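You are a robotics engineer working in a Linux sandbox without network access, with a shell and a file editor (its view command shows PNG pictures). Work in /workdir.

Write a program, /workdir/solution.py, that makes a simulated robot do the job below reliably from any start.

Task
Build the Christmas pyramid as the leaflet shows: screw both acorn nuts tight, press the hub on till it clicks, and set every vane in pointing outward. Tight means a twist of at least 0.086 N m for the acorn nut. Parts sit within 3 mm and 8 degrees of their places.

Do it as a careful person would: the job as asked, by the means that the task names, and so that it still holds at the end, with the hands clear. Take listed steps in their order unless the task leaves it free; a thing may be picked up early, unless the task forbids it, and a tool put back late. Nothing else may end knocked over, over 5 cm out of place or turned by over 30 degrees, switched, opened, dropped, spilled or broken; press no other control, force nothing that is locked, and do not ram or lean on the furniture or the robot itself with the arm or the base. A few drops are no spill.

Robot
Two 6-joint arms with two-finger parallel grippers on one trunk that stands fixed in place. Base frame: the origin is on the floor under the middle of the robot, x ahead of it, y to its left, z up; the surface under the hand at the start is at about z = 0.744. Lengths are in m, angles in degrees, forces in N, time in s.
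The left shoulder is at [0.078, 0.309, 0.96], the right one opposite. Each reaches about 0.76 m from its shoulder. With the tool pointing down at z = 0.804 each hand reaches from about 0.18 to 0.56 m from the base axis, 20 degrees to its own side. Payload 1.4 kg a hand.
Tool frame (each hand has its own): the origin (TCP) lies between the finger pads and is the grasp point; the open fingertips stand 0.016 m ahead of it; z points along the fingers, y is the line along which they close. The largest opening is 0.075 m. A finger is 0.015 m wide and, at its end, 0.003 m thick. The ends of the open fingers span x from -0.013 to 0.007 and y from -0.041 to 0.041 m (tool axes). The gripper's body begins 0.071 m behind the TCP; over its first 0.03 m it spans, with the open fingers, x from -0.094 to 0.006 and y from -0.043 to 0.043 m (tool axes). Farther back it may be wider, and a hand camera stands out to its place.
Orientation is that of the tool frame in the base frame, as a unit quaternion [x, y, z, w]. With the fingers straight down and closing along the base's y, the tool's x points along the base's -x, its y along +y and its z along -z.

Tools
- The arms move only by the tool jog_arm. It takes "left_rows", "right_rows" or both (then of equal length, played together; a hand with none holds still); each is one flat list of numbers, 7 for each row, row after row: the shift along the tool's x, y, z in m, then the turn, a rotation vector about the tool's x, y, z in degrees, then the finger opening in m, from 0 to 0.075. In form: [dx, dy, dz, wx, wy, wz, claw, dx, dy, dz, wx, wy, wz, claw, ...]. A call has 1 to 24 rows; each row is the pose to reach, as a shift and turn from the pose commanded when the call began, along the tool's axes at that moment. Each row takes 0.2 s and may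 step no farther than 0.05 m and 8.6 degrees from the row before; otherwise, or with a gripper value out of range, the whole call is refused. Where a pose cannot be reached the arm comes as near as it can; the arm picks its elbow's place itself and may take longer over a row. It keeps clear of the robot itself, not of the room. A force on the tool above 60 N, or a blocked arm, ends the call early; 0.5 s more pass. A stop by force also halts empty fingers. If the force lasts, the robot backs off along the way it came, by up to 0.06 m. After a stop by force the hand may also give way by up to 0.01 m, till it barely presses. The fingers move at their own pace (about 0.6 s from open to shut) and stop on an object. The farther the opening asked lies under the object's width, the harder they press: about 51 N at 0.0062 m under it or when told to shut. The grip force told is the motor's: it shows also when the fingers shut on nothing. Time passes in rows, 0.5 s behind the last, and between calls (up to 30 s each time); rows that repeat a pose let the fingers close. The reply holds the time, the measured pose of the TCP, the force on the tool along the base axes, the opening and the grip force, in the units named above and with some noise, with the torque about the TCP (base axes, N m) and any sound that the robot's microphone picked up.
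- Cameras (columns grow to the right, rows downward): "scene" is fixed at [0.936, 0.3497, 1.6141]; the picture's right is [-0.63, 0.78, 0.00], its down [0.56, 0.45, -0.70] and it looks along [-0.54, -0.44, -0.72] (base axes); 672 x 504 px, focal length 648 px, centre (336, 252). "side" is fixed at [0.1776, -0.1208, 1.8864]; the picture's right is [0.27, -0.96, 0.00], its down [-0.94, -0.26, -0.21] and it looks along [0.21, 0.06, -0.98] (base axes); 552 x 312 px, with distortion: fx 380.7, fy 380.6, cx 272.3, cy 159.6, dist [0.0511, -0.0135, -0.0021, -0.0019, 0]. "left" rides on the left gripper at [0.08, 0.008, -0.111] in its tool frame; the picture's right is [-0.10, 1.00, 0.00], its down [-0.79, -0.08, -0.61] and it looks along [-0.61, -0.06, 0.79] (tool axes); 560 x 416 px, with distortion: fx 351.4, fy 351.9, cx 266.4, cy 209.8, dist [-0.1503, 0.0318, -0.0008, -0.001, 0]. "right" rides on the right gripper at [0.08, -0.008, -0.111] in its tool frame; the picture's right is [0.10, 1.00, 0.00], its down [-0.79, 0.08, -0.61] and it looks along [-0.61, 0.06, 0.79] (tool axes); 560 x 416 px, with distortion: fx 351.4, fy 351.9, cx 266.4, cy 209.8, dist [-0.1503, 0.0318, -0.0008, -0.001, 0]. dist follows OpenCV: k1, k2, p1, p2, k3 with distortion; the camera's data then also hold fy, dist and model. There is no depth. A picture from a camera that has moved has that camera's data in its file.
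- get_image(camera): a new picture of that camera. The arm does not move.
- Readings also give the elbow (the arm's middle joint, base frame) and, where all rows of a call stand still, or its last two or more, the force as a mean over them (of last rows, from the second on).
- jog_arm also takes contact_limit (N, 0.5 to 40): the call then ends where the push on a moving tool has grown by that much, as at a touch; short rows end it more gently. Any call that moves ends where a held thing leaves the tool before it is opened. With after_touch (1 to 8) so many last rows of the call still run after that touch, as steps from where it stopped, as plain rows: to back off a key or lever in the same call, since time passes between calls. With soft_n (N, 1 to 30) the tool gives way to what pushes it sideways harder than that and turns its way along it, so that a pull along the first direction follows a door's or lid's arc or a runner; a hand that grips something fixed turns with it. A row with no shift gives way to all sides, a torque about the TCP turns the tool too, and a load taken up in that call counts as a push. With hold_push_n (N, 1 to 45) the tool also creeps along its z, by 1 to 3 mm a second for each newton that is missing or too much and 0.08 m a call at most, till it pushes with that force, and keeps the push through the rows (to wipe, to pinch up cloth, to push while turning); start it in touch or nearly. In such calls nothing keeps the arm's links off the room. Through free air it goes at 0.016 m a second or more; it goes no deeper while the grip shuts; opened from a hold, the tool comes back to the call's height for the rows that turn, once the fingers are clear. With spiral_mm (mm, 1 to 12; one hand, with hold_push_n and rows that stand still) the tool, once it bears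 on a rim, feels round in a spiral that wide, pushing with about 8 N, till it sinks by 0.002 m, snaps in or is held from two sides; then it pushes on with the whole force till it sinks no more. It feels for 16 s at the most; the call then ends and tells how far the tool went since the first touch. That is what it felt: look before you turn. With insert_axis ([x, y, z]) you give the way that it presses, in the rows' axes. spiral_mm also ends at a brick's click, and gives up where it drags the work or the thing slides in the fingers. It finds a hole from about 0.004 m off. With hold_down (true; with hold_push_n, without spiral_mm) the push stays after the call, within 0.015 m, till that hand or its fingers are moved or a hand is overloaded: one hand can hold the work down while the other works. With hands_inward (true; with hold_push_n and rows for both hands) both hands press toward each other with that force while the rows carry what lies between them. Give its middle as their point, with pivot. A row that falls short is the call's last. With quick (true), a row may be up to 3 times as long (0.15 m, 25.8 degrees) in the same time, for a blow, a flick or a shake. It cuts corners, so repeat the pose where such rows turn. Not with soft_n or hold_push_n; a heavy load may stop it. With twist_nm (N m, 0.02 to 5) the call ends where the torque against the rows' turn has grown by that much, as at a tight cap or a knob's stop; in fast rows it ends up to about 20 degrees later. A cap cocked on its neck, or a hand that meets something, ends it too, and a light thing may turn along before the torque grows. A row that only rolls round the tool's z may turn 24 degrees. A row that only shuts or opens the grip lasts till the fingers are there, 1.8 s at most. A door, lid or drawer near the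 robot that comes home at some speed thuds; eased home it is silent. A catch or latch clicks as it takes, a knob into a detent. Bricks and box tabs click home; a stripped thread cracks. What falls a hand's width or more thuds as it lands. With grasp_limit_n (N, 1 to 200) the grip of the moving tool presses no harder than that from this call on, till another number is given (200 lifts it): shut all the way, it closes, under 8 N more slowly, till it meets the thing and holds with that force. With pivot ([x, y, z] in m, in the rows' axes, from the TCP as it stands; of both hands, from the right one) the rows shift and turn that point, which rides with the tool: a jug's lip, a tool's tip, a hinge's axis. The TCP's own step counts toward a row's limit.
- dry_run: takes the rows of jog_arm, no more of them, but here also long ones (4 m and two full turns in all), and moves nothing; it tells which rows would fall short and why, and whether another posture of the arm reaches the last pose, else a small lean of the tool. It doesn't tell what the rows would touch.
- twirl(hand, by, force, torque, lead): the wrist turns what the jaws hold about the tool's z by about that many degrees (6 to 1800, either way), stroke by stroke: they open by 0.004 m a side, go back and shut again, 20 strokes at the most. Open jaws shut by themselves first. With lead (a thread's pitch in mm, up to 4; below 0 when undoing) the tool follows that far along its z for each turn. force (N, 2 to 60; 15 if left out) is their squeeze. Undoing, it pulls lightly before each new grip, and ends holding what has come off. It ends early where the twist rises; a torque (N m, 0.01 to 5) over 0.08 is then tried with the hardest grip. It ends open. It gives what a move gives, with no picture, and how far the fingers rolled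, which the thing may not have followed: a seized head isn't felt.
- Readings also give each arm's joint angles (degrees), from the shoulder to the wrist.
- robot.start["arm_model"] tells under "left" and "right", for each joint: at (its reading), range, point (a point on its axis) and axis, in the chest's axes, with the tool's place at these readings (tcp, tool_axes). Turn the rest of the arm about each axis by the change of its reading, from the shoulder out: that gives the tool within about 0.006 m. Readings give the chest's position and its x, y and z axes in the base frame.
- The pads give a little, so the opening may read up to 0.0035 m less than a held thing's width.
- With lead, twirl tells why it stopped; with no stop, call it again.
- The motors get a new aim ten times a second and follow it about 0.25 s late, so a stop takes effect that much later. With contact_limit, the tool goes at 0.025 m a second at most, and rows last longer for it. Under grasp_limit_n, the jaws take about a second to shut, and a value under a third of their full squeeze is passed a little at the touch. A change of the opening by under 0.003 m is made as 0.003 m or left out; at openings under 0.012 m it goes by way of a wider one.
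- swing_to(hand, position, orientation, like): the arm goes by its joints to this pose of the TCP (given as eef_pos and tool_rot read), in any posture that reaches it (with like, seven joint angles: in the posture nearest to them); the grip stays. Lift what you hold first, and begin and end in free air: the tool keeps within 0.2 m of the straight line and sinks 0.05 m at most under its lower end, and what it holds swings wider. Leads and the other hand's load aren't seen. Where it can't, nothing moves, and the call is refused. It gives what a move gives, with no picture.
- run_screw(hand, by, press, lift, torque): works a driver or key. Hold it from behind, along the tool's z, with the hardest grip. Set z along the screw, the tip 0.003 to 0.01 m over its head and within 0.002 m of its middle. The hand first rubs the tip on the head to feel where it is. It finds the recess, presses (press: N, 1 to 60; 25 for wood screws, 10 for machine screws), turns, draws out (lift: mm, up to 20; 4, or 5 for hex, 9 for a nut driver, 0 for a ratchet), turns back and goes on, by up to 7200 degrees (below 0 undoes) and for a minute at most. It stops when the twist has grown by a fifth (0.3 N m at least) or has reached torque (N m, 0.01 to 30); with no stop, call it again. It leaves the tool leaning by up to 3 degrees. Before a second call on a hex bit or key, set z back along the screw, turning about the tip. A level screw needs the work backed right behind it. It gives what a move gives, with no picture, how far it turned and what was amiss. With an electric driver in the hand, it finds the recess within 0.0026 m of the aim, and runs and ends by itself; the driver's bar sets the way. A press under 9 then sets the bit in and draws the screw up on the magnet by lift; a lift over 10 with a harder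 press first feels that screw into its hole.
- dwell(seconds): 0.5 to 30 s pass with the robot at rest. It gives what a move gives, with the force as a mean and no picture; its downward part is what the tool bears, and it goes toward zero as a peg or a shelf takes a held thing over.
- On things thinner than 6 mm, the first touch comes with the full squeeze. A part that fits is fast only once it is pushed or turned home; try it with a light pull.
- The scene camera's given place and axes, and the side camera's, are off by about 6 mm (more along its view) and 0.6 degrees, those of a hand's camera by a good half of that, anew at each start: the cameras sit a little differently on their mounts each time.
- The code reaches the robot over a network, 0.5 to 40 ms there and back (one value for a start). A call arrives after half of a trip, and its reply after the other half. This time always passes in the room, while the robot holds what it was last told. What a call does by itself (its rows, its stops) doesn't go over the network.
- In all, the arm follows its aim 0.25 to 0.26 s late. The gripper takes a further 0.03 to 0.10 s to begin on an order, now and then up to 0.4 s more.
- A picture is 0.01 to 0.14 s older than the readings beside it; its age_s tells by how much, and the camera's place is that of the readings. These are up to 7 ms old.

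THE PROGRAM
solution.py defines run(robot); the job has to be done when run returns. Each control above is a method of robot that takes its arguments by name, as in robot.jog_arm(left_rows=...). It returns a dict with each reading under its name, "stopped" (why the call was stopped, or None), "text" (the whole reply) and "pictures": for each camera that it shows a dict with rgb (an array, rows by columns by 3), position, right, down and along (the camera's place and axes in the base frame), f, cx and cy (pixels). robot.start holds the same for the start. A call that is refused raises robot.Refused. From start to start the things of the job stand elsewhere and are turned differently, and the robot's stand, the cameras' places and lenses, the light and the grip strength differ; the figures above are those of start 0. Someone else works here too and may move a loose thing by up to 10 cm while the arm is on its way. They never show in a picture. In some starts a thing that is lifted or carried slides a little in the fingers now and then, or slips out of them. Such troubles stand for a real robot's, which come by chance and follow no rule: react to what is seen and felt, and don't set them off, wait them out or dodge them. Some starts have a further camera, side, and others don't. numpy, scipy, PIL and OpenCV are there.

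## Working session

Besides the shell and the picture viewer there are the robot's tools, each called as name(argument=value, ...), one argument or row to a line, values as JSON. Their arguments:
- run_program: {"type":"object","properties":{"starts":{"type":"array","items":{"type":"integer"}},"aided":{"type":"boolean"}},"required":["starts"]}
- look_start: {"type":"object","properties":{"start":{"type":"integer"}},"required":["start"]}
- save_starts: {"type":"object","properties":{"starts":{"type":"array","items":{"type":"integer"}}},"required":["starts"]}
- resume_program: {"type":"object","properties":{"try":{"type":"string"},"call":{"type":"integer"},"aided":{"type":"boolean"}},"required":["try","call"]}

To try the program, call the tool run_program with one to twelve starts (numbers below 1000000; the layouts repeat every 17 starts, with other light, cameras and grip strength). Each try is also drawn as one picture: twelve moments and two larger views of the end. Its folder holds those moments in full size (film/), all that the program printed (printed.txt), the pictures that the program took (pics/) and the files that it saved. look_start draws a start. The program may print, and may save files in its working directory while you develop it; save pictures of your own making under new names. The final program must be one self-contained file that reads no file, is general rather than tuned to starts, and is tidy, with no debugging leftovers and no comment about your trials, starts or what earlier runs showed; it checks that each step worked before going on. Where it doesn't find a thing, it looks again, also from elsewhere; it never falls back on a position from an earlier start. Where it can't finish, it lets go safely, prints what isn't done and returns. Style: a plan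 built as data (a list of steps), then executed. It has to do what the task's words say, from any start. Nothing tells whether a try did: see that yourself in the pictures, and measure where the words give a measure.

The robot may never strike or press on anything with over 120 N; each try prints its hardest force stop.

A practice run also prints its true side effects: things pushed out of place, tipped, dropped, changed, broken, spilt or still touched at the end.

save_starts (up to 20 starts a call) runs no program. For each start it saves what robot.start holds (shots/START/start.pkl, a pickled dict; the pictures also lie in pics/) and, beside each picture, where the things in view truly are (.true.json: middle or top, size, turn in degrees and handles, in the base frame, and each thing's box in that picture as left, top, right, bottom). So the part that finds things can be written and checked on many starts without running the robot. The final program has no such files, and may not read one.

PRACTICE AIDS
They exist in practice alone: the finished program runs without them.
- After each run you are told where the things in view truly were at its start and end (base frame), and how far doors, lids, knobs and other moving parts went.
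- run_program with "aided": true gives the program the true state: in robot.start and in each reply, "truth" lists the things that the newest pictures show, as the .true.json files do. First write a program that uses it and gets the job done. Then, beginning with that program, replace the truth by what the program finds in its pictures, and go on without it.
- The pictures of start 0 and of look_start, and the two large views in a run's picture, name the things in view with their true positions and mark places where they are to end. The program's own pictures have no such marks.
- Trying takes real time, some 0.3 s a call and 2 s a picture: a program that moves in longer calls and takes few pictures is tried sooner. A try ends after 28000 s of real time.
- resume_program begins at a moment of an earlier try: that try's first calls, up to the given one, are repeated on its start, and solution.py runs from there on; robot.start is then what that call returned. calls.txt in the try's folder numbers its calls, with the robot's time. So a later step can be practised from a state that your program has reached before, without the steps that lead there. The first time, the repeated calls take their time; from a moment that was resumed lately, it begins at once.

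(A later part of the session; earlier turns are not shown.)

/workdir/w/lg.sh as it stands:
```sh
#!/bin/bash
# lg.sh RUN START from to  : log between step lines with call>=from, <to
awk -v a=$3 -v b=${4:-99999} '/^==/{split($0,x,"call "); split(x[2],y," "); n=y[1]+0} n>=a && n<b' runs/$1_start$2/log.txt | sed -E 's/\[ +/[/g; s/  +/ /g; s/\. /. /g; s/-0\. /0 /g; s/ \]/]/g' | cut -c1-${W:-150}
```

```bash
cd /workdir && grep "^==" runs/031_start34/log.txt | cut -c4-60 | tr '\n' ';'; echo; w/lg.sh 031 34 300 476 | grep -v "^ look\|follow" | cut -c1-105 | tail -75
```

```text
set in carousel attempt 0 call 22 t 46 wall 69 cpu 12;set in spruce attempt 0 call 62 t 133 wall 150 cpu 17;set in angel attempt 0 call 82 t 174 wall 196 cpu 21;set in tea light attempt 0 call 102 t 219 wall 258 cpu 28;set in tea light attempt 1 call 190 t 394 wall 550 cpu 35;set in tea light attempt 0 call 222 t 468 wall 648 cpu 38;set in tea light attempt 0 call 244 t 510 wall 703 cpu 40;set in tea light attempt 0 call 263 t 548 wall 753 cpu 42;set in pillar attempt 0 call 284 t 592 wall 813 cpu 44;set in pillar attempt 0 call 305 t 639 wall 869 cpu 46;set in beam attempt 0 call 326 t 678 wall 914 cpu 48;set in nut attempt 0 call 354 t 737 wall 990 cpu 50;screw tight nut attempt 0 call 373 t 778 wall 1050 cpu 53;set in nut attempt 0 call 476 t 1009 wall 1513 cpu 56;set in nut attempt 1 call 492 t 1045 wall 1549 cpu 57;screw tight nut attempt 0 call 513 t 1081 wall 1600 cpu 6;set in hub attempt 0 call 623 t 1322 wall 2100 cpu 63;press home hub attempt 0 call 640 t 1351 wall 2137 cpu 65;set in vane attempt 0 call 652 t 1369 wall 2170 cpu 66;set in vane attempt 0 call 682 t 1434 wall 2290 cpu 69;set in vane attempt 0 call 704 t 1480 wall 2360 cpu 72;set in vane attempt 2 call 842 t 1767 wall 2891 cpu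 97;set in vane attempt 0 call 869 t 1820 wall 2973 cpu 113;set in vane attempt 0 call 889 t 1864 wall 3033 cpu 121;set in vane attempt 1 call 913 t 1920 wall 3112 cpu 124;set in vane attempt 2 call 959 t 2030 wall 3241 cpu 140;set in vane attempt 3 call 980 t 2071 wall 3287 cpu 144;set in vane attempt 4 call 1000 t 2110 wall 3333 cpu 147;set in vane attempt 5 call 1019 t 2147 wall 3378 cpu 150;
== set in pillar attempt 0 call 305 t 639 wall 869 cpu 46
 choose take pillar L pose 0 grip 0 yaw 330 lean 28 cost 1.0
 pick pillar q 0.78 264 [1.4 -0.9 -0.5 -0.2 -0.3 0]
 grip 311 [-1.1 -0.4 0.9 -0.1 0.4 0] w 19.4 g 26.9 F [-0.9 0.2 1.2] T [0.01 -0.02 -0.02]
 sight pillar q 0.84 281 [-1.2 1.9 0.1 -1.1 -0.5 0.2]
 poised 319 [0.4 -0.5 2.9 -0.1 -0.1 0]
 lowered 322 True [1.4 -0.7 -0.9 -0.3 -0.3 0.] w 19.4 g 27.8 F [1.2 0.5 4.8] T [-0.01 0. -0.04]
 sight pillar q 0.83 275 [1.5 -0.5 -0.9 0.2 0.9 0]
 sits [1.1 -0.8 -0.2 0.1 0.3 -0.1]
 set_in pillar q 0.85 286 [-0.3 -0.3 0.2 -0.3 -0.6 0.]
 sits [0.8 -1.1 0.1 -0.3 -0.2 -0.1]
== set in beam attempt 0 call 326 t 678 wall 914 cpu 48
 choose take beam R pose 0 grip 0 yaw 90 lean -21 cost 1.2
 pick beam q 0.86 213 [-0.9 0.1 0.1 0 0. 0.1]
 grip 334 [-0.8 0.5 0.1 0 0.2 0.1] w 24.7 g 30.5 F [0.9 -0.3 0.5] T [0.01 0.01 0.01]
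 sight beam q 0.82 129 [-0.5 0.5 0.5 0 -2.1 0.4]
 poised 342 [0.6 -0.3 0.7 0. -0.1 0]
 lowered 350 True [0.1 -1.9 -1.1 -0.8 -0.1 0.1] w 24.7 g 30.6 F [-0.6 0. 1.6] T [-0.09 0.01 -0.04]
 sight beam q 0.72 126 [1.1 -0.5 0.5 0 -0.6 0.4]
 sits [-0.4 -0.4 -0.4 -1.3 0 -0.3]
 set_in beam q 0.79 293 [1.5 0.4 -1. 0.8 0.4 0.2]
 sits [1.1 -0.1 -1.4 -0.4 0.4 0]
== set in nut attempt 0 call 354 t 737 wall 990 cpu 50
 choose take nut R pose 0 grip 0 yaw 90 lean 14 cost 1.0
 pick nut q 0.84 65 [0.2 -0.2 -0.1 0. 0.1 0]
 grip 360 [-1.1 0.1 2.9 0 0. 0.1] w 22.1 g 18.8 F [-1.7 -2.1 0.4] T [0. -0.03 0.02]
 sight nut q 0.90 42 [-4.9 0.2 -2.4 -0.3 -2.8 0.]
 poised 366 [0.3 -0.4 -0.8 0 0.1 0]
 lowered 368 True [0.3 0 -0.2 0 0 -0.1] w 22.1 g 18.7 F [1.2 -0.7 2.6] T [0.04 0.01 -0.02]
 sight nut q 0.88 35 [0.1 0 -0.4 0. -2.2 0.]
 sits [0.6 1. 0.6 1.4 -1.3 0]
 set_in 370 j6 51.7 w 22.1 g 18.5 F [0.3 0.1 1.4] T [0.04 0. 0.02]
 set_in nut q 0.86 67 [-0.6 0.1 0.6 -0.4 0.1 0]
 sits [0.4 2.3 1.7 -2.4 -1.6 0]
== screw tight nut attempt 0 call 373 t 778 wall 1050 cpu 53
 choose turning_hold nut R pose 13 grip 0 yaw 240 lean 7 cost 4.0
 grip 379 [0 -0.2 -0.6 -0.1 0. 0.1] w 22.1 g 10.3 F [0.8 0.5 -0.1] T [0. -0.02 0.03]
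 screw_tight 381 j6 93.5 w 22.1 g 10.4 F [3.1 0.7 0.1] T [-0.01 -0.03 0.04]
 grip 387 [-0.6 0.2 -0.7 0.1 0.2 -0.1] w 22.1 g 10.0 F [-0.9 -1.1 0.4] T [0.04 0. -0.02]
 screw_tight 389 j6 93.5 w 22.1 g 10.0 F [0.7 0.5 -1.1] T [-0.01 -0.01 0.04]
 grip 394 [-1.6 -0.4 -0.6 -0.1 0.4 -0.1] w 22.1 g 10.9 F [-2.2 -0.6 0.1] T [-0.06 -0.03 0.]
 screw_tight 396 j6 93.3 w 22.1 g 11.2 F [1.4 0.3 0.4] T [0. 0. 0.04]
 grip 401 [-0.5 -0.1 -0.7 -0.1 0.3 -0.3] w 22.1 g 8.9 F [0.5 -0.2 1.3] T [-0.01 0.02 0.02]
 screw_tight 403 j6 93.5 w 22.1 g 9.1 F [0.6 0. -1.2] T [-0.01 -0.03 0.01]
 grip 409 [0.1 -0.2 -1. -0.1 -0.1 -0.2] w 22.1 g 10.0 F [0. -0.1 -0.5] T [-0.05 0.01 -0.01]
 screw_tight 411 j6 93.6 w 22.1 g 10.2 F [0. -0.5 0.1] T [0.01 -0.04 0.03]
 grip 416 [-1.3 -0.2 -2. 0 0.3 0.1] w 22.1 g 11.0 F [-0.8 0. 0.7] T [-0.02 0.03 -0.01]
 screw_tight 418 j6 93.4 w 22.1 g 10.4 F [1.6 0.2 -0.2] T [0.03 -0.02 0.06]
 grip 423 [-0.9 -0.2 0.1 0 0.2 -0.3] w 22.1 g 10.7 F [-0.3 -0.8 -0.9] T [-0.01 0. 0.02]
 screw_tight 425 j6 93.4 w 22.1 g 11.2 F [1.5 -0.3 0.9] T [0.03 -0.05 0.02]
 grip 431 [-0.3 -0.2 -0.4 -0.1 0.4 -0.1] w 21.8 g 14.0 F [-0.4 -0.1 -0.4] T [0.03 -0.02 0.01]
 screw_tight 433 j6 93.3 w 21.8 g 13.2 F [2.4 0. 1.] T [0.01 -0.02 0.03]
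 grip 438 [-1.2 0.1 -0.2 0. 0.3 0.] w 21.8 g 14.0 F [-0.4 0. 0.3] T [-0.02 0. 0.02]
 screw_tight 440 j6 93.1 w 21.8 g 13.9 F [1. -0.6 0.1] T [-0.02 0.01 0.05]
 grip 445 [-1.2 -0.1 -0.4 0 0.3 -0.1] w 22.1 g 13.5 F [0.5 -0.1 0.2] T [-0.01 0. 0.01]
 screw_tight 447 j6 93.1 w 22.1 g 14.2 F [1.2 0.8 -0.9] T [0.01 0.01 0.01]
 grip 453 [-0.7 0.1 -1.2 0 0.2 0.2] w 22.1 g 9.6 F [0.5 -0.1 0.6] T [-0.02 0.04 0.03]
 !! 454 jog_arm ['stopped in row 21 (right hand): the torque grew by the amount asked; the commanded pose
 screw_tight 454 j6 51.0 w 22.1 g 10.5 F [-1.1 0.5 0.1] T [-0.04 -0.01 -0.02]
 grip 460 [0.1 1.6 0.4 0.1 0 0.2] w 21.6 g 32.6 F [-0.5 -0.8 -1.1] T [-0.03 0. 0.01]
 twist 461 j6 -93.0 w 21.6 g 32.1 F [-0.4 0. 1.1] T [-0.01 0.04 0.06]
 twist 462 j6 -91.3 w 21.6 g 32.6 F [0.7 0.5 -0.2] T [0.06 0. 0.09]
 twist 463 j6 -89.5 w 21.6 g 32.6 F [2. 0.7 1.5] T [0.03 0.01 0.14]
 twist 464 j6 -87.7 w 21.6 g 33.0 F [-1.4 -0.8 -0.1] T [-0.07 -0.02 0.12]
 twist 465 j6 -85.9 w 21.6 g 32.4 F [-0.8 0. -0.6] T [0.01 -0.05 0.1]
 twist 466 j6 -83.7 w 21.6 g 32.7 F [-1.1 -0.1 0.3] T [0.01 -0.02 0.12]
 twist 467 j6 -81.9 w 21.6 g 32.6 F [1.7 1.6 0.4] T [0. 0.03 0.1]
 twist 468 j6 -80.1 w 21.6 g 32.6 F [-0.2 -0.6 1.6] T [-0.03 0.02 0.13]
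 twist 469 j6 -78.2 w 21.6 g 32.1 F [-2.2 0.6 -0.8] T [-0.06 0. 0.09]
 twist 470 j6 -76.2 w 21.6 g 32.2 F [-1.4 -0.6 -0.5] T [0. 0.01 0.14]
 twist 471 j6 -74.5 w 21.6 g 31.8 F [-1.9 -0.6 0.8] T [0.02 0. 0.15]
 twist 472 j6 -72.7 w 21.6 g 31.2 F [-1.6 -1.1 -0.1] T [-0.02 -0.02 0.16]
 twist 473 j6 -71.0 w 21.6 g 31.8 F [-1.1 0. 0.3] T [0.01 -0.02 0.16]
 twist 474 j6 -68.9 w 21.6 g 32.0 F [-1.2 -0.6 0.] T [0. 0.02 0.19]
```

```bash
cd /workdir && ls runs/031_start34/o04[89]* runs/031_start34/o05[01]* | xargs -n1 basename | tr '\n' ' '; cat w/ov.py
```

```text
o0480.jpg o0486.jpg o0489.jpg o0494.jpg o0496.jpg o0498.jpg o0505.jpg o0509.jpg o0513.jpg o0518.jpg import sys,glob,cv2,numpy as np
d=sorted(glob.glob('/workdir/runs/%03d_start%s'%(int(sys.argv[1].split('.')[0]),sys.argv[1].split('.')[1] if '.' in sys.argv[1] else '*')))[0]
cols=int(sys.argv[2]); W=int(sys.argv[3]); ims=[]
for n in sys.argv[4:]:
    n,*c=n.split(':')
    for f in sorted(glob.glob(d+'/o%04d*.jpg'%int(n))):
        im=cv2.imread(f)
        if c: x,y,r=map(int,c); im=im[max(y-r*3//4,0):y+r*3//4,max(x-r,0):x+r]
        im=cv2.resize(im,(W,W*3//4),interpolation=cv2.INTER_AREA if im.shape[1]>W else cv2.INTER_CUBIC); cv2.putText(im,f[len(d)+2:-4],(4,16),0,.55,(0,255,255),2); ims.append(im)
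while len(ims)%cols: ims.append(ims[0]*0)
cv2.imwrite('/workdir/w/a.png',np.vstack([np.hstack(ims[k:k+cols]) for k in range(0,len(ims),cols)]))
```

```bash
cd /workdir && for d in runs/031_start*; do awk -v d=${d#runs/031_start} '/^ *twist/{gsub(/\]/,""); s=s" "$NF; next} /screw_tight/{n++} /torque grew/{s=s" STOP"n} /^==|^END/{if(s!="")print d,s; s="";n=0}' $d/log.txt; done; grep -h '!!' runs/031_start*/log.txt | sed -E 's/[0-9.]+/N/g' | cut -c1-200 | sort | uniq -c | sort -rn
```

```text
34  STOP10 0.06 0.09 0.14 0.12 0.1 0.12 0.1 0.13 0.09 0.14 0.15 0.16 0.16 0.19
34  STOP11 0.11 0.1 0.06 0.11 0.15 0.13 0.11 0.1 0.12 0.17 0.19 0.15
36  STOP10 0.07 0.11 0.1 0.16 0.18 0.18
37  STOP10 0.08 0.15 0.13 0.14 0.17 0.18 0.19
40  STOP8 0. 0.02 0.04 0.06 0.04 0.01 0.04 0. 0.06 -0.01 0.01 0.05 0.04 0.01 0.04 0.03 0.01 0.03 0.05 0.01 0.03 0.06 0.04 -0.01 0.06 0.04 STOP18 0.04 0.02 0.04 0.09 0.1 0.1 0.1 0.12 0.18 0.19 0.14
46  STOP10 0.1 0.11 0.12 0.15 0.13 0.14 0.18 0.19
      5   !! N jog_arm ['stopped in row N (left hand): the torque grew by the amount asked; the commanded pose is now the measured one']
      2   !! N jog_arm ['stopped in row N (right hand): the torque grew by the amount asked; the commanded pose is now the measured one']
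      2   !! N jog_arm ['heard: thud']
      1   !! N jog_arm ['stopped in row N (right hand): the held thing left the tool; the commanded pose is now the measured one']
      1   !! N jog_arm ['heard: snap']
      1   !! N jog_arm ["left hand out of reach, approached as far as the arm can: row N (row N: the arm would meet the robot's body; short by N m and N degrees)"]
```

```bash
cd /workdir && w/lg.sh 031 34 623 842 | grep -v "^ look" | sed -E 's/ T \[.*//' | cut -c1-105 | head -90
```

```text
== set in hub attempt 0 call 623 t 1322 wall 2100 cpu 63
 choose take hub R pose 0 grip 0 yaw 30 lean 14 cost 1.0
 pick hub q 0.83 275 [-0.2 1.2 -1.2 0.3 -0.5 0.1]
 grip 628 [-0.4 1.4 2.6 -0.1 0.1 0.2] w 52.6 g 29.6 F [-1.6 -1.2 0.3]
 sight hub q 0.83 277 [-1.2 0.2 -1.5 0. -0.3 0.4]
 follow carousel [0 0.1 0 0.2 0 0.8] [0. 0.5 21.9]
 poised 633 [-0.5 -0.3 1. 0 0.1 -0.2]
 lowered 636 True [0.1 -0.1 -3.6 0 -0.2 0] w 52.6 g 29.2 F [-0.5 0. 7.6]
 sight hub q 0.83 276 [0 0 0 0. 0 0.1]
 follow carousel [0.3 0.2 -0.1 -0.2 0.1 -0.1] [0.3 0.7 21.8]
 sits [0.7 0.1 -1.8 0.3 -0.6 0.]
 follow carousel [0 -0.1 0.5 0.2 -0.3 0.2] [0.3 0.6 22.3]
 set_in hub q 0.85 280 [-0.2 0.3 0.5 0.1 -0.2 0.1]
 sits [0.4 -0.1 -1.3 0.6 -0.5 0.]
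== press home hub attempt 0 call 640 t 1351 wall 2137 cpu 65
 follow hub [-0.6 0. -1.3 0.1 -0.3 -0.1] [-0.6 0. 147.2]
 !! 648 jog_arm ['heard: snap']
 follow hub [0.2 0.3 -1.3 0. -0.2 -0.1] [-0.3 0.3 145.8]
== set in vane attempt 0 call 652 t 1369 wall 2170 cpu 66
 choose take vane R pose 0 grip 0 yaw 0 lean -7 cost 2.3
 pick vane q 0.87 164 [0 0.1 0. 0.1 0. 0]
 grip 658 [-0.6 0.1 0.6 0.1 0.4 0.2] w 6.2 g 31.6 F [-0.6 0.5 -0.2]
 sight vane q 0.71 67 [3. -1.1 -0.8 1.8 6. -0.2]
 follow hub [-0.1 -0.1 -0.7 0. 0. 0] [-0.5 0.2 145.1]
 poised 664 [-0.3 -0.2 0.7 -0.1 0. 0.]
 lowered 670 False [2. -1.7 4.5 -0.1 -1.3 -0.1] w 6.2 g 31.6 F [1.4 0.7 3.2]
 sight vane q 0.69 66 [0.1 0.7 -0.2 -1.3 0.5 0.2]
 sight vane q 0.77 63 [-3.2 1.1 -0.1 -2. -6.4 0.7]
 follow hub [0.1 0.3 -0.1 0.2 -0.2 -0.5] [-0.4 0.5 145.]
 poised 674 [-0.1 -0.5 0.1 0.1 0.2 -0.1]
 lowered 678 True [-1.3 0 0 -0.1 0 0] w 6.2 g 31.6 F [-1.3 -0.4 1.1]
 sight vane q 0.81 38 [0. 0 0.1 0 0.1 -0.1]
 follow hub [-0.2 0.1 0.1 -0.1 -0.1 0] [-0.5 0.6 145.]
 sits [-0.2 0.4 1. -0.2 -0.1 0]
 follow hub [0. -0.5 -0.4 -1.1 1.2 -0.1] [-0.5 0.1 144.7]
 set_in vane q 0.84 145 [-0.7 0 0.1 -1.8 0.5 0.]
 sits [-0.9 0.4 1. -2. 0.4 0]
== set in vane attempt 0 call 682 t 1434 wall 2290 cpu 69
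 choose take vane R pose 0 grip 0 yaw 0 lean 0 cost 2.9
 pick vane q 0.88 175 [0.2 0.1 0. 0.1 -0.1 0.1]
 grip 688 [-1.8 0.2 -0.4 0 0.2 -0.2] w 6.0 g 44.8 F [0. 0.3 -0.4]
 sight vane q 0.75 64 [0.9 0 -0.3 0 0. 0.1]
 follow hub [-0.5 -0.8 0.3 0.5 0.3 0.3] [-1. -0.7 144.9]
 poised 695 [-0.3 0 0.1 0. -0.1 0.]
 lowered 700 True [0.2 -0.6 1.1 0 -0.4 0] w 6.2 g 31.2 F [0.1 0.8 1.8]
 sight vane q 0.78 37 [0.2 -0.2 -0.2 0.4 0.1 -0.1]
 follow hub [-0.4 -0.1 0.2 0. 0.1 0.3] [-1.4 -0.9 145.1]
 sits [-0.3 0.1 1.2 0. 0.1 -0.1]
 follow hub [0.5 -0.3 -0.6 1.2 -1.6 0.2] [-0.9 -1.1 144.6]
 set_in vane q 0.82 168 [0 -0.1 1.1 1.4 0.7 0.2]
 sits [-0.3 -0.1 2.3 1.4 0.8 0.]
== set in vane attempt 0 call 704 t 1480 wall 2360 cpu 72
 choose take vane R pose 0 grip 1 yaw 0 lean 14 cost 2.5
 pick vane q 0.84 168 [0.3 0.2 0 0.1 0.1 0.1]
 grip 710 [0.5 -0.4 1.1 0. 0.1 0] w 6.0 g 31.3 F [-0.8 0.8 0.5]
 sight vane q 0.81 88 [1. 0. -0.6 -0.1 0.3 0]
 follow hub [0.7 0.5 0.5 1.2 1.2 -119.5] [-0.2 -0.6 145.1]
 sight vane q 0.76 86 [0.4 -0.1 -0.7 -0.1 0.2 0.2]
 follow hub [0.2 0.9 0.5 -0.6 -0.3 59.4] [0 0.2 145.6]
 sight vane q 0.78 86 [-0.7 0.1 0. -0.1 -2.3 0.2]
 follow hub [-0.7 -0.3 0.2 -1.1 -1.1 60.1] [-0.7 -0.1 145.8]
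 sight vane q 0.83 87 [1.1 0 -0.8 -0.1 2.4 -0.4]
 follow hub [0.2 -0.1 0 -1.6 0.1 60.7] [-0.5 -0.2 145.8]
 sight vane q 0.81 87 [0.3 -0.1 -0.4 0. 0.2 0]
 follow hub [0.3 0.8 0.5 2.3 1.2 -59.7] [-0.2 0.5 146.4]
 sight vane q 0.78 89 [0.6 -0.1 -0.7 0.1 0.2 0.]
 follow hub [-0.6 0.1 0.1 -0.5 0.8 -0.4] [-0.8 0.7 146.5]
 poised 726 [0.1 -0.3 -0.4 -0.2 0.2 0]
 lowered 731 False [0.5 -0.1 3. 0.2 -0.4 -0.2] w 6.0 g 31.2 F [0.3 0.5 2.3]
 sight vane q 0.78 90 [0.2 -0.1 -0.4 0.1 0.2 0]
 follow hub [-0.2 0.1 0.4 -0.1 0.1 0.3] [-1. 0.7 146.9]
 poised 737 [-0.2 -0.3 0.7 -0.2 0. 0.]
 lowered 741 True [0.2 -0.9 2. -0.1 -0.3 -0.1] w 6.0 g 31.2 F [-0.2 0.4 1.3]
 sight vane q 0.73 64 [0.4 0.2 -0.1 -0.4 -0.1 0.1]
 follow hub [0.4 -0.2 -0.8 0.1 -3.2 121.9] [-0.6 0.5 146.]
 sight vane q 0.77 90 [-0.1 0. -0.3 0 0.3 0]
 follow hub [-0.3 -0.4 0.3 1.2 2. -121.7] [-0.9 0.2 146.3]
set in vane: the vane does not go in
 put_down [5. -180. 10.] [0. 0 1.]
 sight vane q 0.74 88 [-0.4 -0.1 0 0.3 0 -0.3]
 poised 750 [0.1 0.1 0.3 0 0 0.]
 lowered 753 False [1.1 -0.1 14.4 0.2 -0.2 -0.1] w 6.0 g 31.0 F [1. -0.4 3.4]
 sight vane q 0.72 88 [0.5 0.1 -0.6 -0.3 1.4 -0.1]
 poised 758 [-0.4 0. -1. 0 -0.1 0.1]
 lowered 761 False [0.4 0.1 14.1 -0.1 -0.4 0] w 6.0 g 31.1 F [0.5 -0.1 4.8]
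 sight vane q 0.74 87 [-0.1 0. -0.2 0 0.5 0]
 poised 766 [0.2 0.2 -0.8 0 -0.2 0]
 lowered 769 False [0.8 0.3 14.4 -0.1 -0.4 0.] w 6.0 g 31.2 F [-0.4 -1. 2.6]
 sight vane q 0.76 86 [0. 0.1 -0.2 -0.1 1.1 0.]
 poised 774 [-0.4 0. -0.5 0 0. 0.]
```

```bash
cd /workdir && ls runs/031_start34/o0[67]* | xargs -n1 basename | tr '\n' ' ' | sed 's/.jpg//g'; python3 w/ov.py 31.34 2 700 663 713 716 749
```

```text
o0607 o0625 o0631 o0637 o0640 o0642 o0652 o0655 o0662 o0673 o0679 o0682 o0685 o0692 o0701 o0704 o0707 o0714 o0716 o0718 o0720 o0722 o0724 o0734 o0742 o0745 o0748 o0756 o0764 o0772 o0780 o0788 o0797 
```

View /workdir/w/a.png

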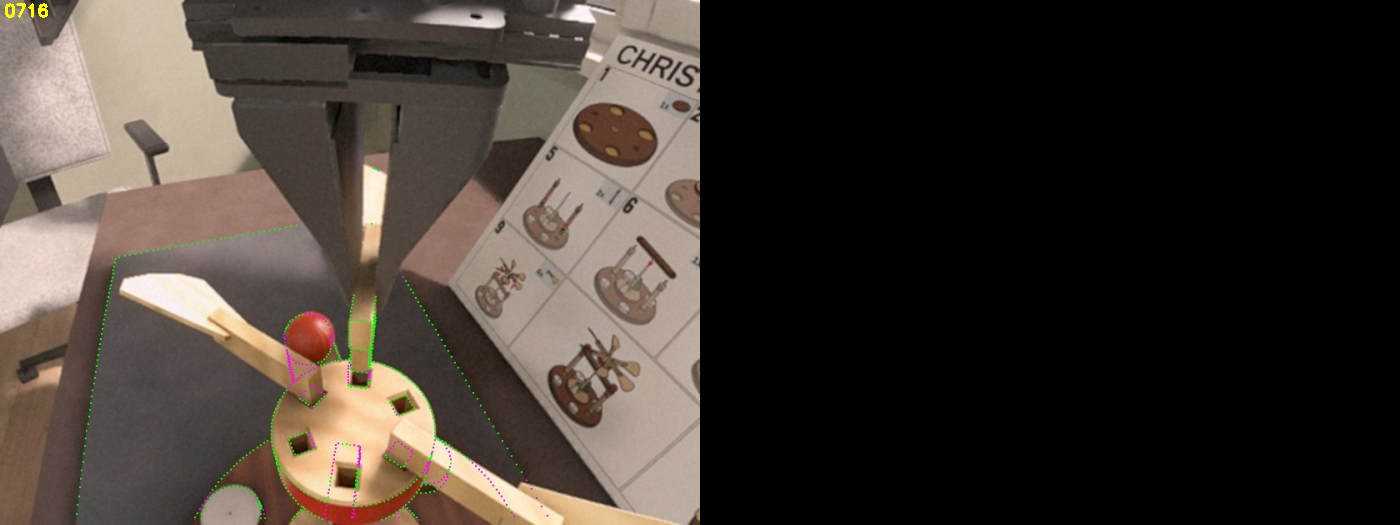

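```bash
cd /workdir && python3 w/ov.py 31.34 2 640 707 714 748 662;  w/lg.sh 031 34 704 913 | sed -n '/put_down/,$p' | grep -v "^ look\|poised" | sed -E 's/ w [0-9].*//' | cut -c1-105 | sed -n '8,75p'
```

```text
 sight vane q 0.76 86 [0. 0.1 -0.2 -0.1 1.1 0.]
 lowered 777 False [1.3 0.4 13.9 0.1 -0.1 0.]
 sight vane q 0.76 87 [0.5 -0.1 -0.7 0.2 1.2 -0.1]
 lowered 785 False [2.6 0. 13.6 -0.1 -0.6 0]
 sight vane q 0.73 88 [0.1 0.1 -0.4 0 1.1 0.1]
 lowered 794 False [0.3 0.2 12.8 0.1 0.1 0]
 sight vane q 0.74 88 [0.1 0. -0.2 0.1 0.8 0.]
 lowered 802 False [3.1 -0.3 13.1 0.2 -0.4 -0.1]
 sight vane q 0.72 89 [0.4 0. -0.8 0. 1.4 0.1]
 lowered 809 False [0.1 -0.3 11.9 -0.2 -0.1 -0.1]
set in vane: the vane does not go in
 put_down [5. -180. 10.] [0. 0 1.]
 sight vane q 0.74 87 [-0.1 0 -0.1 0.2 0.5 -0.1]
 lowered 817 False [-0.7 0.3 12.1 0. 0.3 0]
 sight vane q 0.75 85 [0.3 0. -0.6 -0.3 1.1 0.]
 lowered 829 False [-0.2 -0.1 12.6 0 0.1 0.]
 sight vane q 0.74 85 [-0.1 0. 0 -0.1 0.2 -0.2]
 lowered 839 True [-1. 0 1.8 0. 0.4 0]
 sight vane q 0.76 62 [0 0.1 0.1 -0.3 0 0.1]
 sits [-2. 0 2.6 0.4 0.2 -0.1]
== set in vane attempt 2 call 842 t 1767 wall 2891 cpu 97
 choose take vane R pose 0 grip 1 yaw 0 lean 14 cost 2.5
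 pick vane q 0.82 173 [0.5 -0.1 0. 0.5 0. -0.8]
 grip 847 [-0.7 -0.7 1. 0. 0.3 -0.1]
 sight vane q 0.74 82 [-0.1 0.1 -0.2 -0.1 -0.4 -0.1]
 follow hub [0.3 -0.5 -0.4 -1.8 -0.6 59.8] [-0.5 -0.3 145.9]
 sight vane q 0.75 84 [0.1 -0.2 -0.1 1.1 0.1 0.2]
 follow hub [0.6 0.8 -0.1 -0.8 -0.3 58.7] [0.1 0.5 145.8]
 sight vane q 0.79 82 [0.2 0.3 -0.4 -1.2 0.1 0.]
 follow hub [-0.7 -0.4 0.2 2.3 0.9 -118.9] [-0.7 0.1 146.1]
 sight vane q 0.80 84 [0.2 0. -0.2 0 0 -0.2]
 follow hub [-0.1 -0.2 0.1 2.2 0.9 -119.8] [-0.8 -0.1 146.2]
 sight vane q 0.76 84 [0 -0.2 0. 0.6 0. 0.1]
 follow hub [0.3 1.2 0. -1.5 -2. 120.6] [-0.5 1.1 146.2]
 sight vane q 0.74 85 [0.1 -0.1 -0.1 0.2 0.2 0.1]
 follow hub [-0.1 -0.3 0 0.5 0.2 0.1] [-0.6 0.9 146.2]
 lowered 865 True [1. 0.4 0.9 0.1 -0.3 0.]
 sight vane q 0.71 58 [0.2 0.2 -0.2 -0.2 0.2 0.3]
 follow hub [0.3 -0.9 0. 0.5 -0.4 1.4] [-0.2 0. 146.2]
 sits [0.6 -0.3 0.9 -0.4 -0.3 -1.5]
 follow hub [-0.2 1. 0. 0.1 0. -0.3] [-0.4 1. 146.3]
 set_in vane q 0.73 174 [-0.1 0.1 0.2 -3.8 0.9 -0.5]
 sits [0.5 -0.3 1.1 -4.4 0.3 -1.8]
== set in vane attempt 0 call 869 t 1820 wall 2973 cpu 113
 choose take vane R pose 0 grip 1 yaw 0 lean 14 cost 3.0
 pick vane q 0.82 166 [0.1 0.3 0 0.2 0.1 0.1]
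 grip 875 [0.7 -0.9 0.3 0 0.1 0.1]
 sight vane q 0.78 85 [0.3 0.2 -0.8 -0.5 0 0.2]
 follow hub [-0.6 -0.6 0.3 -0.6 0.8 -1.2] [-1. 0.4 146.5]
 lowered 885 True [1.1 0.1 0.7 0.1 -0.5 -0.1]
 sight vane q 0.73 60 [0.1 0.1 -0.4 -0.1 0.1 -0.1]
 follow hub [0.4 -1.7 -0.2 0.1 -0.1 0.4] [-0.6 -1.4 146.3]
 sits [0 -0.1 1.7 0.1 -0.6 -0.3]
 follow hub [-0.7 0.7 -0.7 0.8 0.3 60.4] [-1.3 -0.7 145.6]
 set_in vane q 0.79 229 [0.9 1.1 0.8 1.4 1.2 -1.2]
 sits [-0.5 1.3 2.5 0.1 1.5 -1.6]
== set in vane attempt 0 call 889 t 1864 wall 3033 cpu 121
 choose take vane R pose 0 grip 1 yaw 0 lean 21 cost 3.5
 pick vane q 0.86 173 [0.5 0. 0. 0. 0. 0.2]
 grip 895 [-0.8 0. 0.8 0. 0 -0.1]
 sight vane q 0.78 85 [1. -0.2 -0.3 1.3 0.3 0.2]
 follow hub [-0.4 -0.1 0.4 -2.3 1.8 -60.5] [-1.6 -0.8 146.]
set in vane: the vane cannot be set down as it is held
 put_down [6. -260. 10.] [0. 0 1.]
 sight vane q 0.75 83 [-0.1 0.3 -0.2 -0.9 0.1 0.]
 lowered 910 True [-0.4 -0.2 -0.1 0.2 0.3 -0.1]
 sight vane q 0.76 55 [0.3 0.2 -0.4 -0.8 0. -0.1]
 sits [-0.8 -0.1 0.6 0.9 0.2 0.3]
```

View /workdir/w/a.png

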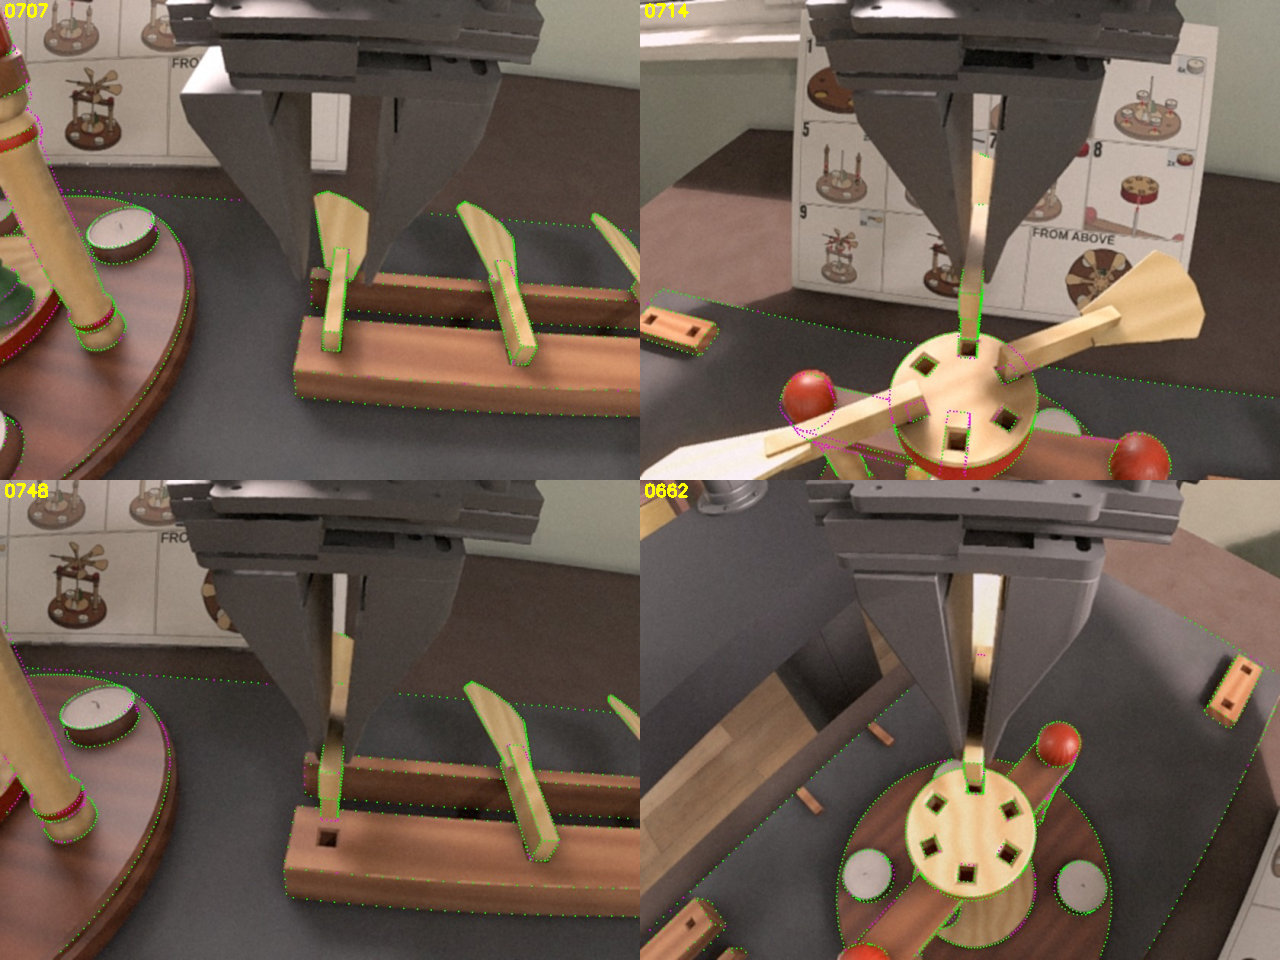

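```bash
cd /workdir && cat > w/ls.sh <<'E'
#!/bin/bash
w/lg.sh "$@" | grep -v "^ look\|poised" | sed -E 's/ g [0-9].*//' | cut -c1-${W:-105}
E
chmod +x w/ls.sh; w/ls.sh 031 35 143 144 | head -24; echo; w/ls.sh 031 35 276 380 | head -70
```

```text
== set in tea light attempt 0 call 143 t 342 wall 396 cpu 42
 choose take tea light R pose 0 grip 0 yaw 270 lean 0 cost 1.3
 pick tea light q 0.77 127 [1.3 0.2 0.7 -0.4 0 -0.4]
 grip 151 [-0.5 0.4 1.8 0. -0.1 0] w 36.7
 sight tea light q 0.86 101 [-0.5 0.1 2.1 -0.1 -0.5 0]
 lowered 161 True [1.3 -0.5 -0.1 -0.3 0 0.] w 36.5
 sight tea light q 0.87 60 [0 0.2 0.4 -0.4 1.1 0]
 sits [1.1 -0.1 -0.9 0.9 0.1 0.]
 set_in tea light q 0.92 91 [-0.3 -0.3 -2. 1. 1.1 0.]
 SITS NOT [0.8 -0.4 -2.9 1.8 1.3 0]
set in tea light: the tea light is not seen in its seat

== set in beam attempt 0 call 276 t 620 wall 731 cpu 55
 choose take beam R pose 0 grip 0 yaw 90 lean -14 cost 1.2
 pick beam q 0.88 206 [-0.8 0.3 -0.3 0. 0 0]
 grip 284 [-0.4 -0.6 0.6 0 0.1 -0.2] w 24.6
 !! 286 jog_arm ['stopped in row 10 (right hand): the held thing left the tool; the commanded pose is now
set in beam: the beam slipped out of the fingers
== set in beam attempt 1 call 289 t 652 wall 762 cpu 56
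 inspect beam [-154. -4. 65.] tilt 6
 examine 0.76 beam [-159. -5. 8.] tilt 1
 choose take beam R pose 0 grip 0 yaw 270 lean -14 cost 1.2
 pick beam q 0.82 207 [-0.2 -0.6 -0.4 -0.3 -0.3 0.2]
 grip 299 [-0.2 -0.5 0.2 -0.1 0.1 0] w 24.6
 sight beam q 0.88 119 [-0.8 0.4 0.4 -0.3 -1.6 0.4]
 lowered 313 True [0.9 -2.7 -0.9 -1. -0.2 -0.1] w 24.6
 sight beam q 0.85 112 [-0.2 0.1 0.4 0 0.9 -0.1]
 SITS NOT [1.4 -3.3 -0.3 -0.1 -0.2 -0.2]
 sight beam q 0.88 119 [-0.1 0 0.3 -0.2 -0.3 0]
 lowered 326 True [1. -2.6 -2.2 -0.9 -0.5 -0.1] w 24.6
 sight beam q 0.84 118 [0.8 -0.2 1.3 0 2.5 0.3]
 sits [0.3 -1. -2.4 1.5 -0.4 -0.3]
 set_in beam q 0.84 201 [0. -1. -0.5 -2.1 0.5 0.5]
 SITS NOT [0.4 -2. -2.8 -0.6 0 0.2]
set in beam: the beam is not seen in its seat
== set in beam attempt 2 call 330 t 730 wall 899 cpu 60
 inspect beam [0 -1. 127.] tilt 1
 examine 0.80 beam [0. 1. 129.] tilt 1
 sits [1.2 0.1 -0.5 -0.4 0.5 -0.1]
== set in nut attempt 0 call 334 t 739 wall 906 cpu 62
 choose take nut L pose 0 grip 0 yaw 330 lean -28 cost 1.6
 pick nut q 0.81 51 [0.1 -0.5 -0.7 0.1 0 0.]
 grip 340 [3.7 -0.1 -0.4 0 -0.4 0] w 22.1
 sight nut q 0.81 35 [0.4 -0.1 0.7 0. 0.6 0]
 follow pillar [-0.1 -0.1 0. 0.2 0.3 0] [-0.1 73.9 6.]
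 lowered 353 True [3.2 -0.6 1.8 -0.1 -0.6 -0.2] w 22.1
 sight nut q 0.84 51 [0.2 -0.1 -0.4 0.1 0.8 0.]
 follow pillar [0 0. 0. 0 -0.1 0.] [-0.1 73.9 6.]
 SITS NOT [4.1 -0.2 2.8 0.5 -1.2 0]
 sight nut q 0.84 52 [-0.1 -0.1 0.5 0.4 0.4 0.1]
 follow pillar [-0.1 -0.3 0. -0.1 1.1 0] [-0.3 73.7 6.]
 lowered 364 True [1.6 -0.3 1.5 0. -0.2 0.] w 22.1
 sight nut q 0.88 52 [-0.3 0.1 0. -0.2 -0.6 0]
 follow pillar [0.1 -0.1 0 0.6 0.1 0.] [-0.1 73.6 6.]
 sits [0.6 -0.1 2. -1.2 0.1 0.]
 set_in 366 j6 -112.7 w 22.1
 follow pillar [0 0 0 0.3 -1. 0.] [-0.2 73.6 6.]
 set_in nut q 0.55 53 [0 0.1 -0.6 0 -0.2 0.]
 sits [1.2 -0.7 2.2 -0.5 -0.1 0.]
== screw tight nut attempt 0 call 369 t 799 wall 981 cpu 66
 choose turning_hold nut R pose 9 grip 0 yaw 240 lean 35 cost 6.1
 follow nut [0. 0. 0. 0. 0. 0.] [0 0 139.6]
screw tight nut: the nut is not between the fingers
 !! 378 jog_arm ['heard: thud']
== screw tight nut attempt 1 call 379 t 825 wall 1007 cpu 66
 choose turning_hold nut R pose 9 grip 0 yaw 240 lean 35 cost 6.1
 follow nut [0. 0. 0. 0. 0. 0.] [0 0 139.6]
screw tight nut: the nut is not between the fingers
```

```bash
cd /workdir && cat > w/ol.sh <<'E'
#!/bin/bash
ls runs/$1_start$2/o*.jpg | xargs -n1 basename | sed 's/^o0*//;s/.jpg//' | awk -v a=$3 -v b=$4 '$1+0>=a && $1+0<=b' | tr '\n' ' '; echo
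E
chmod +x w/ol.sh; w/ol.sh 031 35 334 380; python3 w/ov.py 31.35 3 480 $(w/ol.sh 031 35 345 375); w/lg.sh 031 35 334 370 | grep "look\|poised\|lowered\|grip"
```

```text
334 337 344 354 357 365 369 374 
 choose take nut L pose 0 grip 0 yaw 330 lean -28 cost 1.6
 look 337 l q 0.84 [-0.1 -0.2 0.2 0 -0.1 0.3] base [0. 0. 0.] 
 grip 340 [3.7 -0.1 -0.4 0 -0.4 0] w 22.1 g 16.0 F [0.4 0. 0.7] T [-0.01 -0.03 0.01]
 look 344 l q 0.84 [-0.4 -0.9 -0.1 0 0. -0.1] base [0.4 0.2 0] 
 poised 351 [1.6 -0.2 -1.1 -0.1 -0.1 -0.1]
 lowered 353 True [3.2 -0.6 1.8 -0.1 -0.6 -0.2] w 22.1 g 15.7 F [-0.5 -1. 2.4] T [0.02 0.02 -0.01]
 look 354 l q 0.83 [0.6 0.4 0.5 0. 0 0.] base [0. 0 -0.] 
 look 357 l q 0.82 [0 0.4 -0.9 0.1 0. 0.] base [0.2 0. 0] 
 poised 362 [0.4 0.8 -3.9 0.2 0.1 0.]
 lowered 364 True [1.6 -0.3 1.5 0. -0.2 0.] w 22.1 g 16.2 F [0.9 -1.1 2.2] T [0. 0. -0.02]
 look 365 l q 0.84 [-0.4 -0.8 0.7 -0.1 0. -0.2] base [-0.1 0.1 0] 
 look 369 l q 0.82 [0.4 0.1 -0.9 0.1 0. 0] base [0.1 0.2 0] 
 choose turning_hold nut R pose 9 grip 0 yaw 240 lean 35 cost 6.1
 look 374 r q 0.78 [0.6 -0.7 -0.3 0. -0.1 0.] base [0. 0. 0.] 
```

View /workdir/w/a.png

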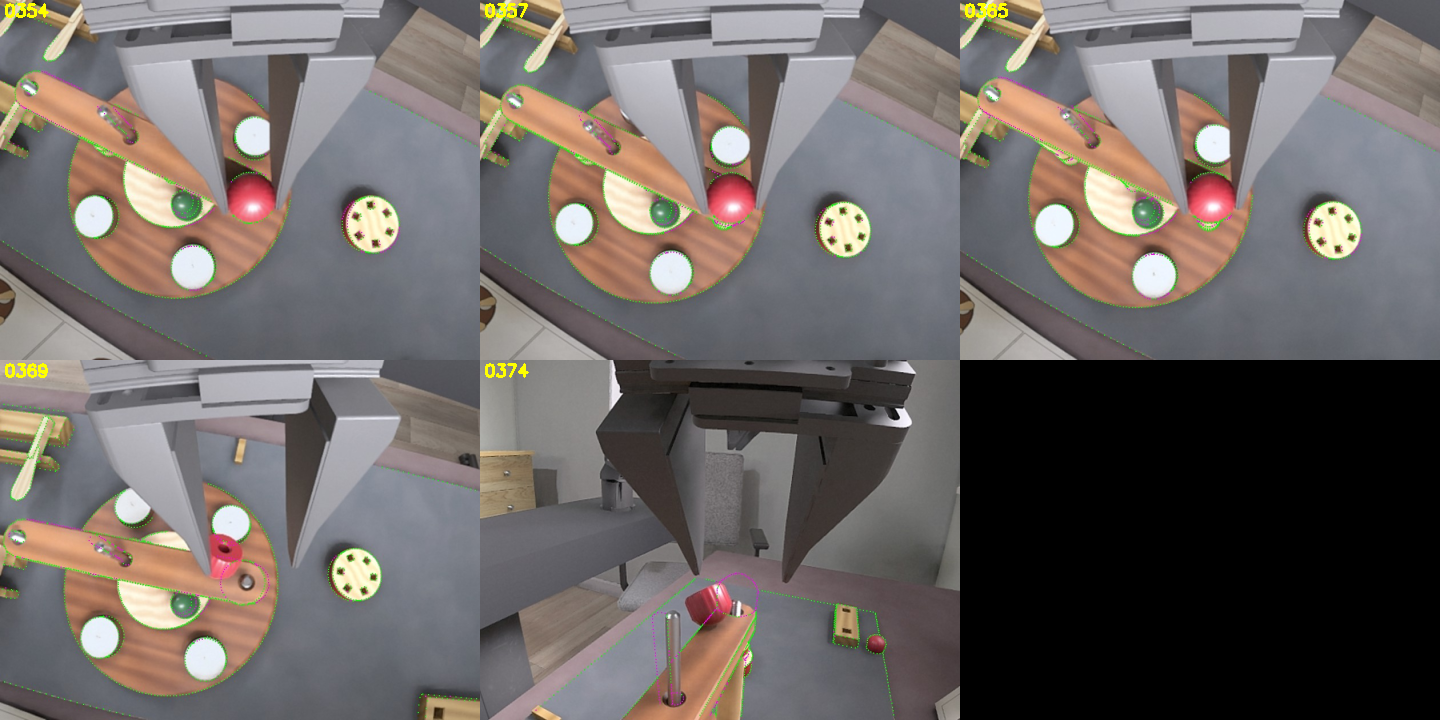

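```bash
cd /workdir && w/ls.sh 031 37 85 86 | head -20; w/ls.sh 031 37 260 446 | grep -v "follow\|twist\|screw_tight\|^ grip" | head -60; grep "examine.*nut" runs/031_start36/log.txt runs/031_start40/log.txt | cut -c1-90
```

```text
== set in angel attempt 0 call 85 t 199 wall 223 cpu 27
 choose take angel L pose 0 grip 0 yaw 240 lean -14 cost 1.7
 pick angel q 0.87 70 [-0.6 -0.5 -0.6 -0.1 0. 0.]
 grip 91 [-0.2 -0.5 0.1 -0.2 -0.1 0.1] w 23.6
 sight angel q 0.77 88 [-0.5 -0.2 -0.1 0.1 -0.4 0.]
 follow carousel [0 -0.1 0.6 2.7 -0.3 -174.2] [-0.1 -0.5 21.6]
 sight angel q 0.74 87 [-0.8 0. 1.1 -0.1 -1. 0]
 follow carousel [-0.4 0.4 -0.2 -0.5 0.2 -132.5] [-0.5 0 21.4]
set in angel: the angel cannot be set down as it is held
 put_down [-11. 355. 1.] [0 0. 1.]
 sight angel q 0.77 87 [0.3 -0.1 0. 0.5 1.3 0.]
== set in nut attempt 0 call 280 t 625 wall 788 cpu 58
 choose take nut L pose 0 grip 0 yaw 330 lean 14 cost 1.1
 pick nut q 0.84 66 [-0.8 -0.4 -0.7 0. 0. 0]
 sight nut q 0.75 43 [0 -0.1 0 0 0.1 0.]
 lowered 295 True [0.6 -0.8 0. -0.2 -0.1 0.] w 22.0
 sight nut q 0.72 46 [-0.2 -0.2 0.4 0.2 -0.6 0]
 sits [0.7 -1.1 -0.2 -0.7 -0.3 0]
 set_in 297 j6 -89.7 w 22.0
 set_in nut q 0.91 64 [-0.3 0 -0.5 0.1 0.1 0]
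 sits [-0.5 -2.3 -0.3 -0.2 1.6 0]
== screw tight nut attempt 0 call 300 t 669 wall 853 cpu 61
 choose turning_hold nut L pose 13 grip 0 yaw 165 lean 7 cost 4.6
 !! 381 jog_arm ['stopped in row 19 (left hand): the torque grew by the amount asked; the commanded pose 
== set in nut attempt 0 call 396 t 895 wall 1284 cpu 63
 choose take nut L pose 0 grip 0 yaw 30 lean 28 cost 1.3
 pick nut q 0.82 68 [0.2 0.2 -0.3 -0.1 0. 0.]
 sight nut q 0.75 46 [0.5 0. -0.2 0.2 -0.5 0]
 lowered 412 False [2.9 -0.8 4.8 -0.8 -0.9 0.2] w 22.0
 sight nut q 0.67 49 [-0.4 -0.2 1.2 0.3 -1.1 -0.1]
 sight nut q 0.81 43 [-2.9 -0.6 4.1 1.2 -7.3 -1.]
 lowered 417 False [-1.5 -1.4 8.2 -2.8 -4.7 -0.2] w 22.0
set in nut: the nut cannot be set down as it is held
 put_down [50. 383. 1.] [0. 0. 1.]
 sight nut q 0.70 43 [0. -0.1 -0.6 0.1 -0.9 0]
 sight nut q 0.81 41 [-1.6 -0.5 3.9 0.8 3.5 0.2]
== set in nut attempt 1 call 424 t 960 wall 1374 cpu 66
 inspect nut [50. 383. 1.] tilt 0
 examine 0.79 nut [44. 384. 1.] tilt 0
 choose take nut L pose 0 grip 0 yaw 135 lean 28 cost 1.3
 pick nut q 0.84 68 [-0.3 0 -0.2 0.1 0 0.]
 sight nut q 0.70 51 [-0.1 -0.2 1.1 0.3 -1.5 -0.1]
 lowered 440 True [-1.4 1. 0.3 -0.2 0.1 0.] w 22.0
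 sight nut q 0.76 53 [-0.5 -0.3 0.7 0.3 -1.8 -0.1]
 sits [0.4 -0.2 1. -0.9 -1.2 0]
 set_in 442 j6 -39.2 w 22.0
 set_in nut q 0.81 75 [1.7 -0.2 -1.7 -0.7 1. 0]
 SITS NOT [1.5 -4.2 1.4 -0.9 0.7 0]
set in nut: the nut is not seen in its seat
== set in nut attempt 2 call 445 t 1001 wall 1431 cpu 69
 inspect nut [0 -75. 147.] tilt 2
 examine 0.79 nut [-1. -75. 147.] tilt 2
 SITS NOT [0.2 -4.4 2.1 -0.8 0.7 0]
 choose take nut R pose 0 grip 0 yaw 150 lean 14 cost 0.8
 pick nut q 0.89 63 [-0.1 -0.1 0.2 0.1 0. -0.2]
 sight nut q 0.86 59 [-0.6 0.3 -1. -0.4 -0.8 0.1]
 lowered 470 False [6.9 1.9 13.6 1.1 -2.4 0.2] w 22.0
 sight nut q 0.87 49 [-0.1 0.1 -0.3 -0.2 -1.1 0.]
 lowered 484 False [4.6 0.4 13.7 1. -2.1 -0.1] w 22.0
 sight nut q 0.87 48 [-0.2 0 -0.3 0 -1. 0]
 lowered 498 False [2.6 -0.9 13.8 0.7 -1.9 -0.1] w 21.7
 sight nut q 0.86 47 [-0.5 0. -0.2 -0.2 -1.2 0.]
 lowered 512 False [0.6 -1.5 12.7 0.5 -1.5 0.1] w 21.7
 sight nut q 0.85 45 [-0.7 0. -0.7 -0.1 -0.6 0.]
 lowered 526 False [0 -2.3 11.5 0.2 -1.4 0] w 21.7
 sight nut q 0.84 45 [-0.5 0. -1.1 -0.2 -0.6 0.]
 lowered 540 False [-0.6 -1.5 9.9 0.4 -1.1 0.1] w 21.7
 sight nut q 0.84 41 [-0.8 0.1 -1.8 -0.3 -0.4 0.1]
 lowered 554 False [-2.4 -2.8 8.9 0. -0.8 0.2] w 22.0
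 sight nut q 0.81 42 [-0.2 0.1 -2. -0.4 -0.5 0.1]
 lowered 568 False [-0.4 -1.2 10.9 0.3 -1.2 0.2] w 22.0
runs/031_start36/log.txt:  examine 0.75 nut [-60. 280.   2.] tilt 0
runs/031_start36/log.txt:  examine 0.73 nut [-52. 405.  -4.] tilt 40
runs/031_start36/log.txt:  examine 0.77 nut [-60. 280.   2.] tilt 0
runs/031_start36/log.txt:  examine 0.73 nut [-57. 407.   4.] tilt 127
runs/031_start40/log.txt:  examine 0.71 nut [-30. 271.   5.] tilt 16
runs/031_start40/log.txt:  examine 0.77 nut [103. 416. -11.] tilt 0
runs/031_start40/log.txt:  examine 0.82 nut [-29. 271.   2.] tilt 0
runs/031_start40/log.txt:  examine 0.73 nut [102. 416. -11.] tilt 0
```

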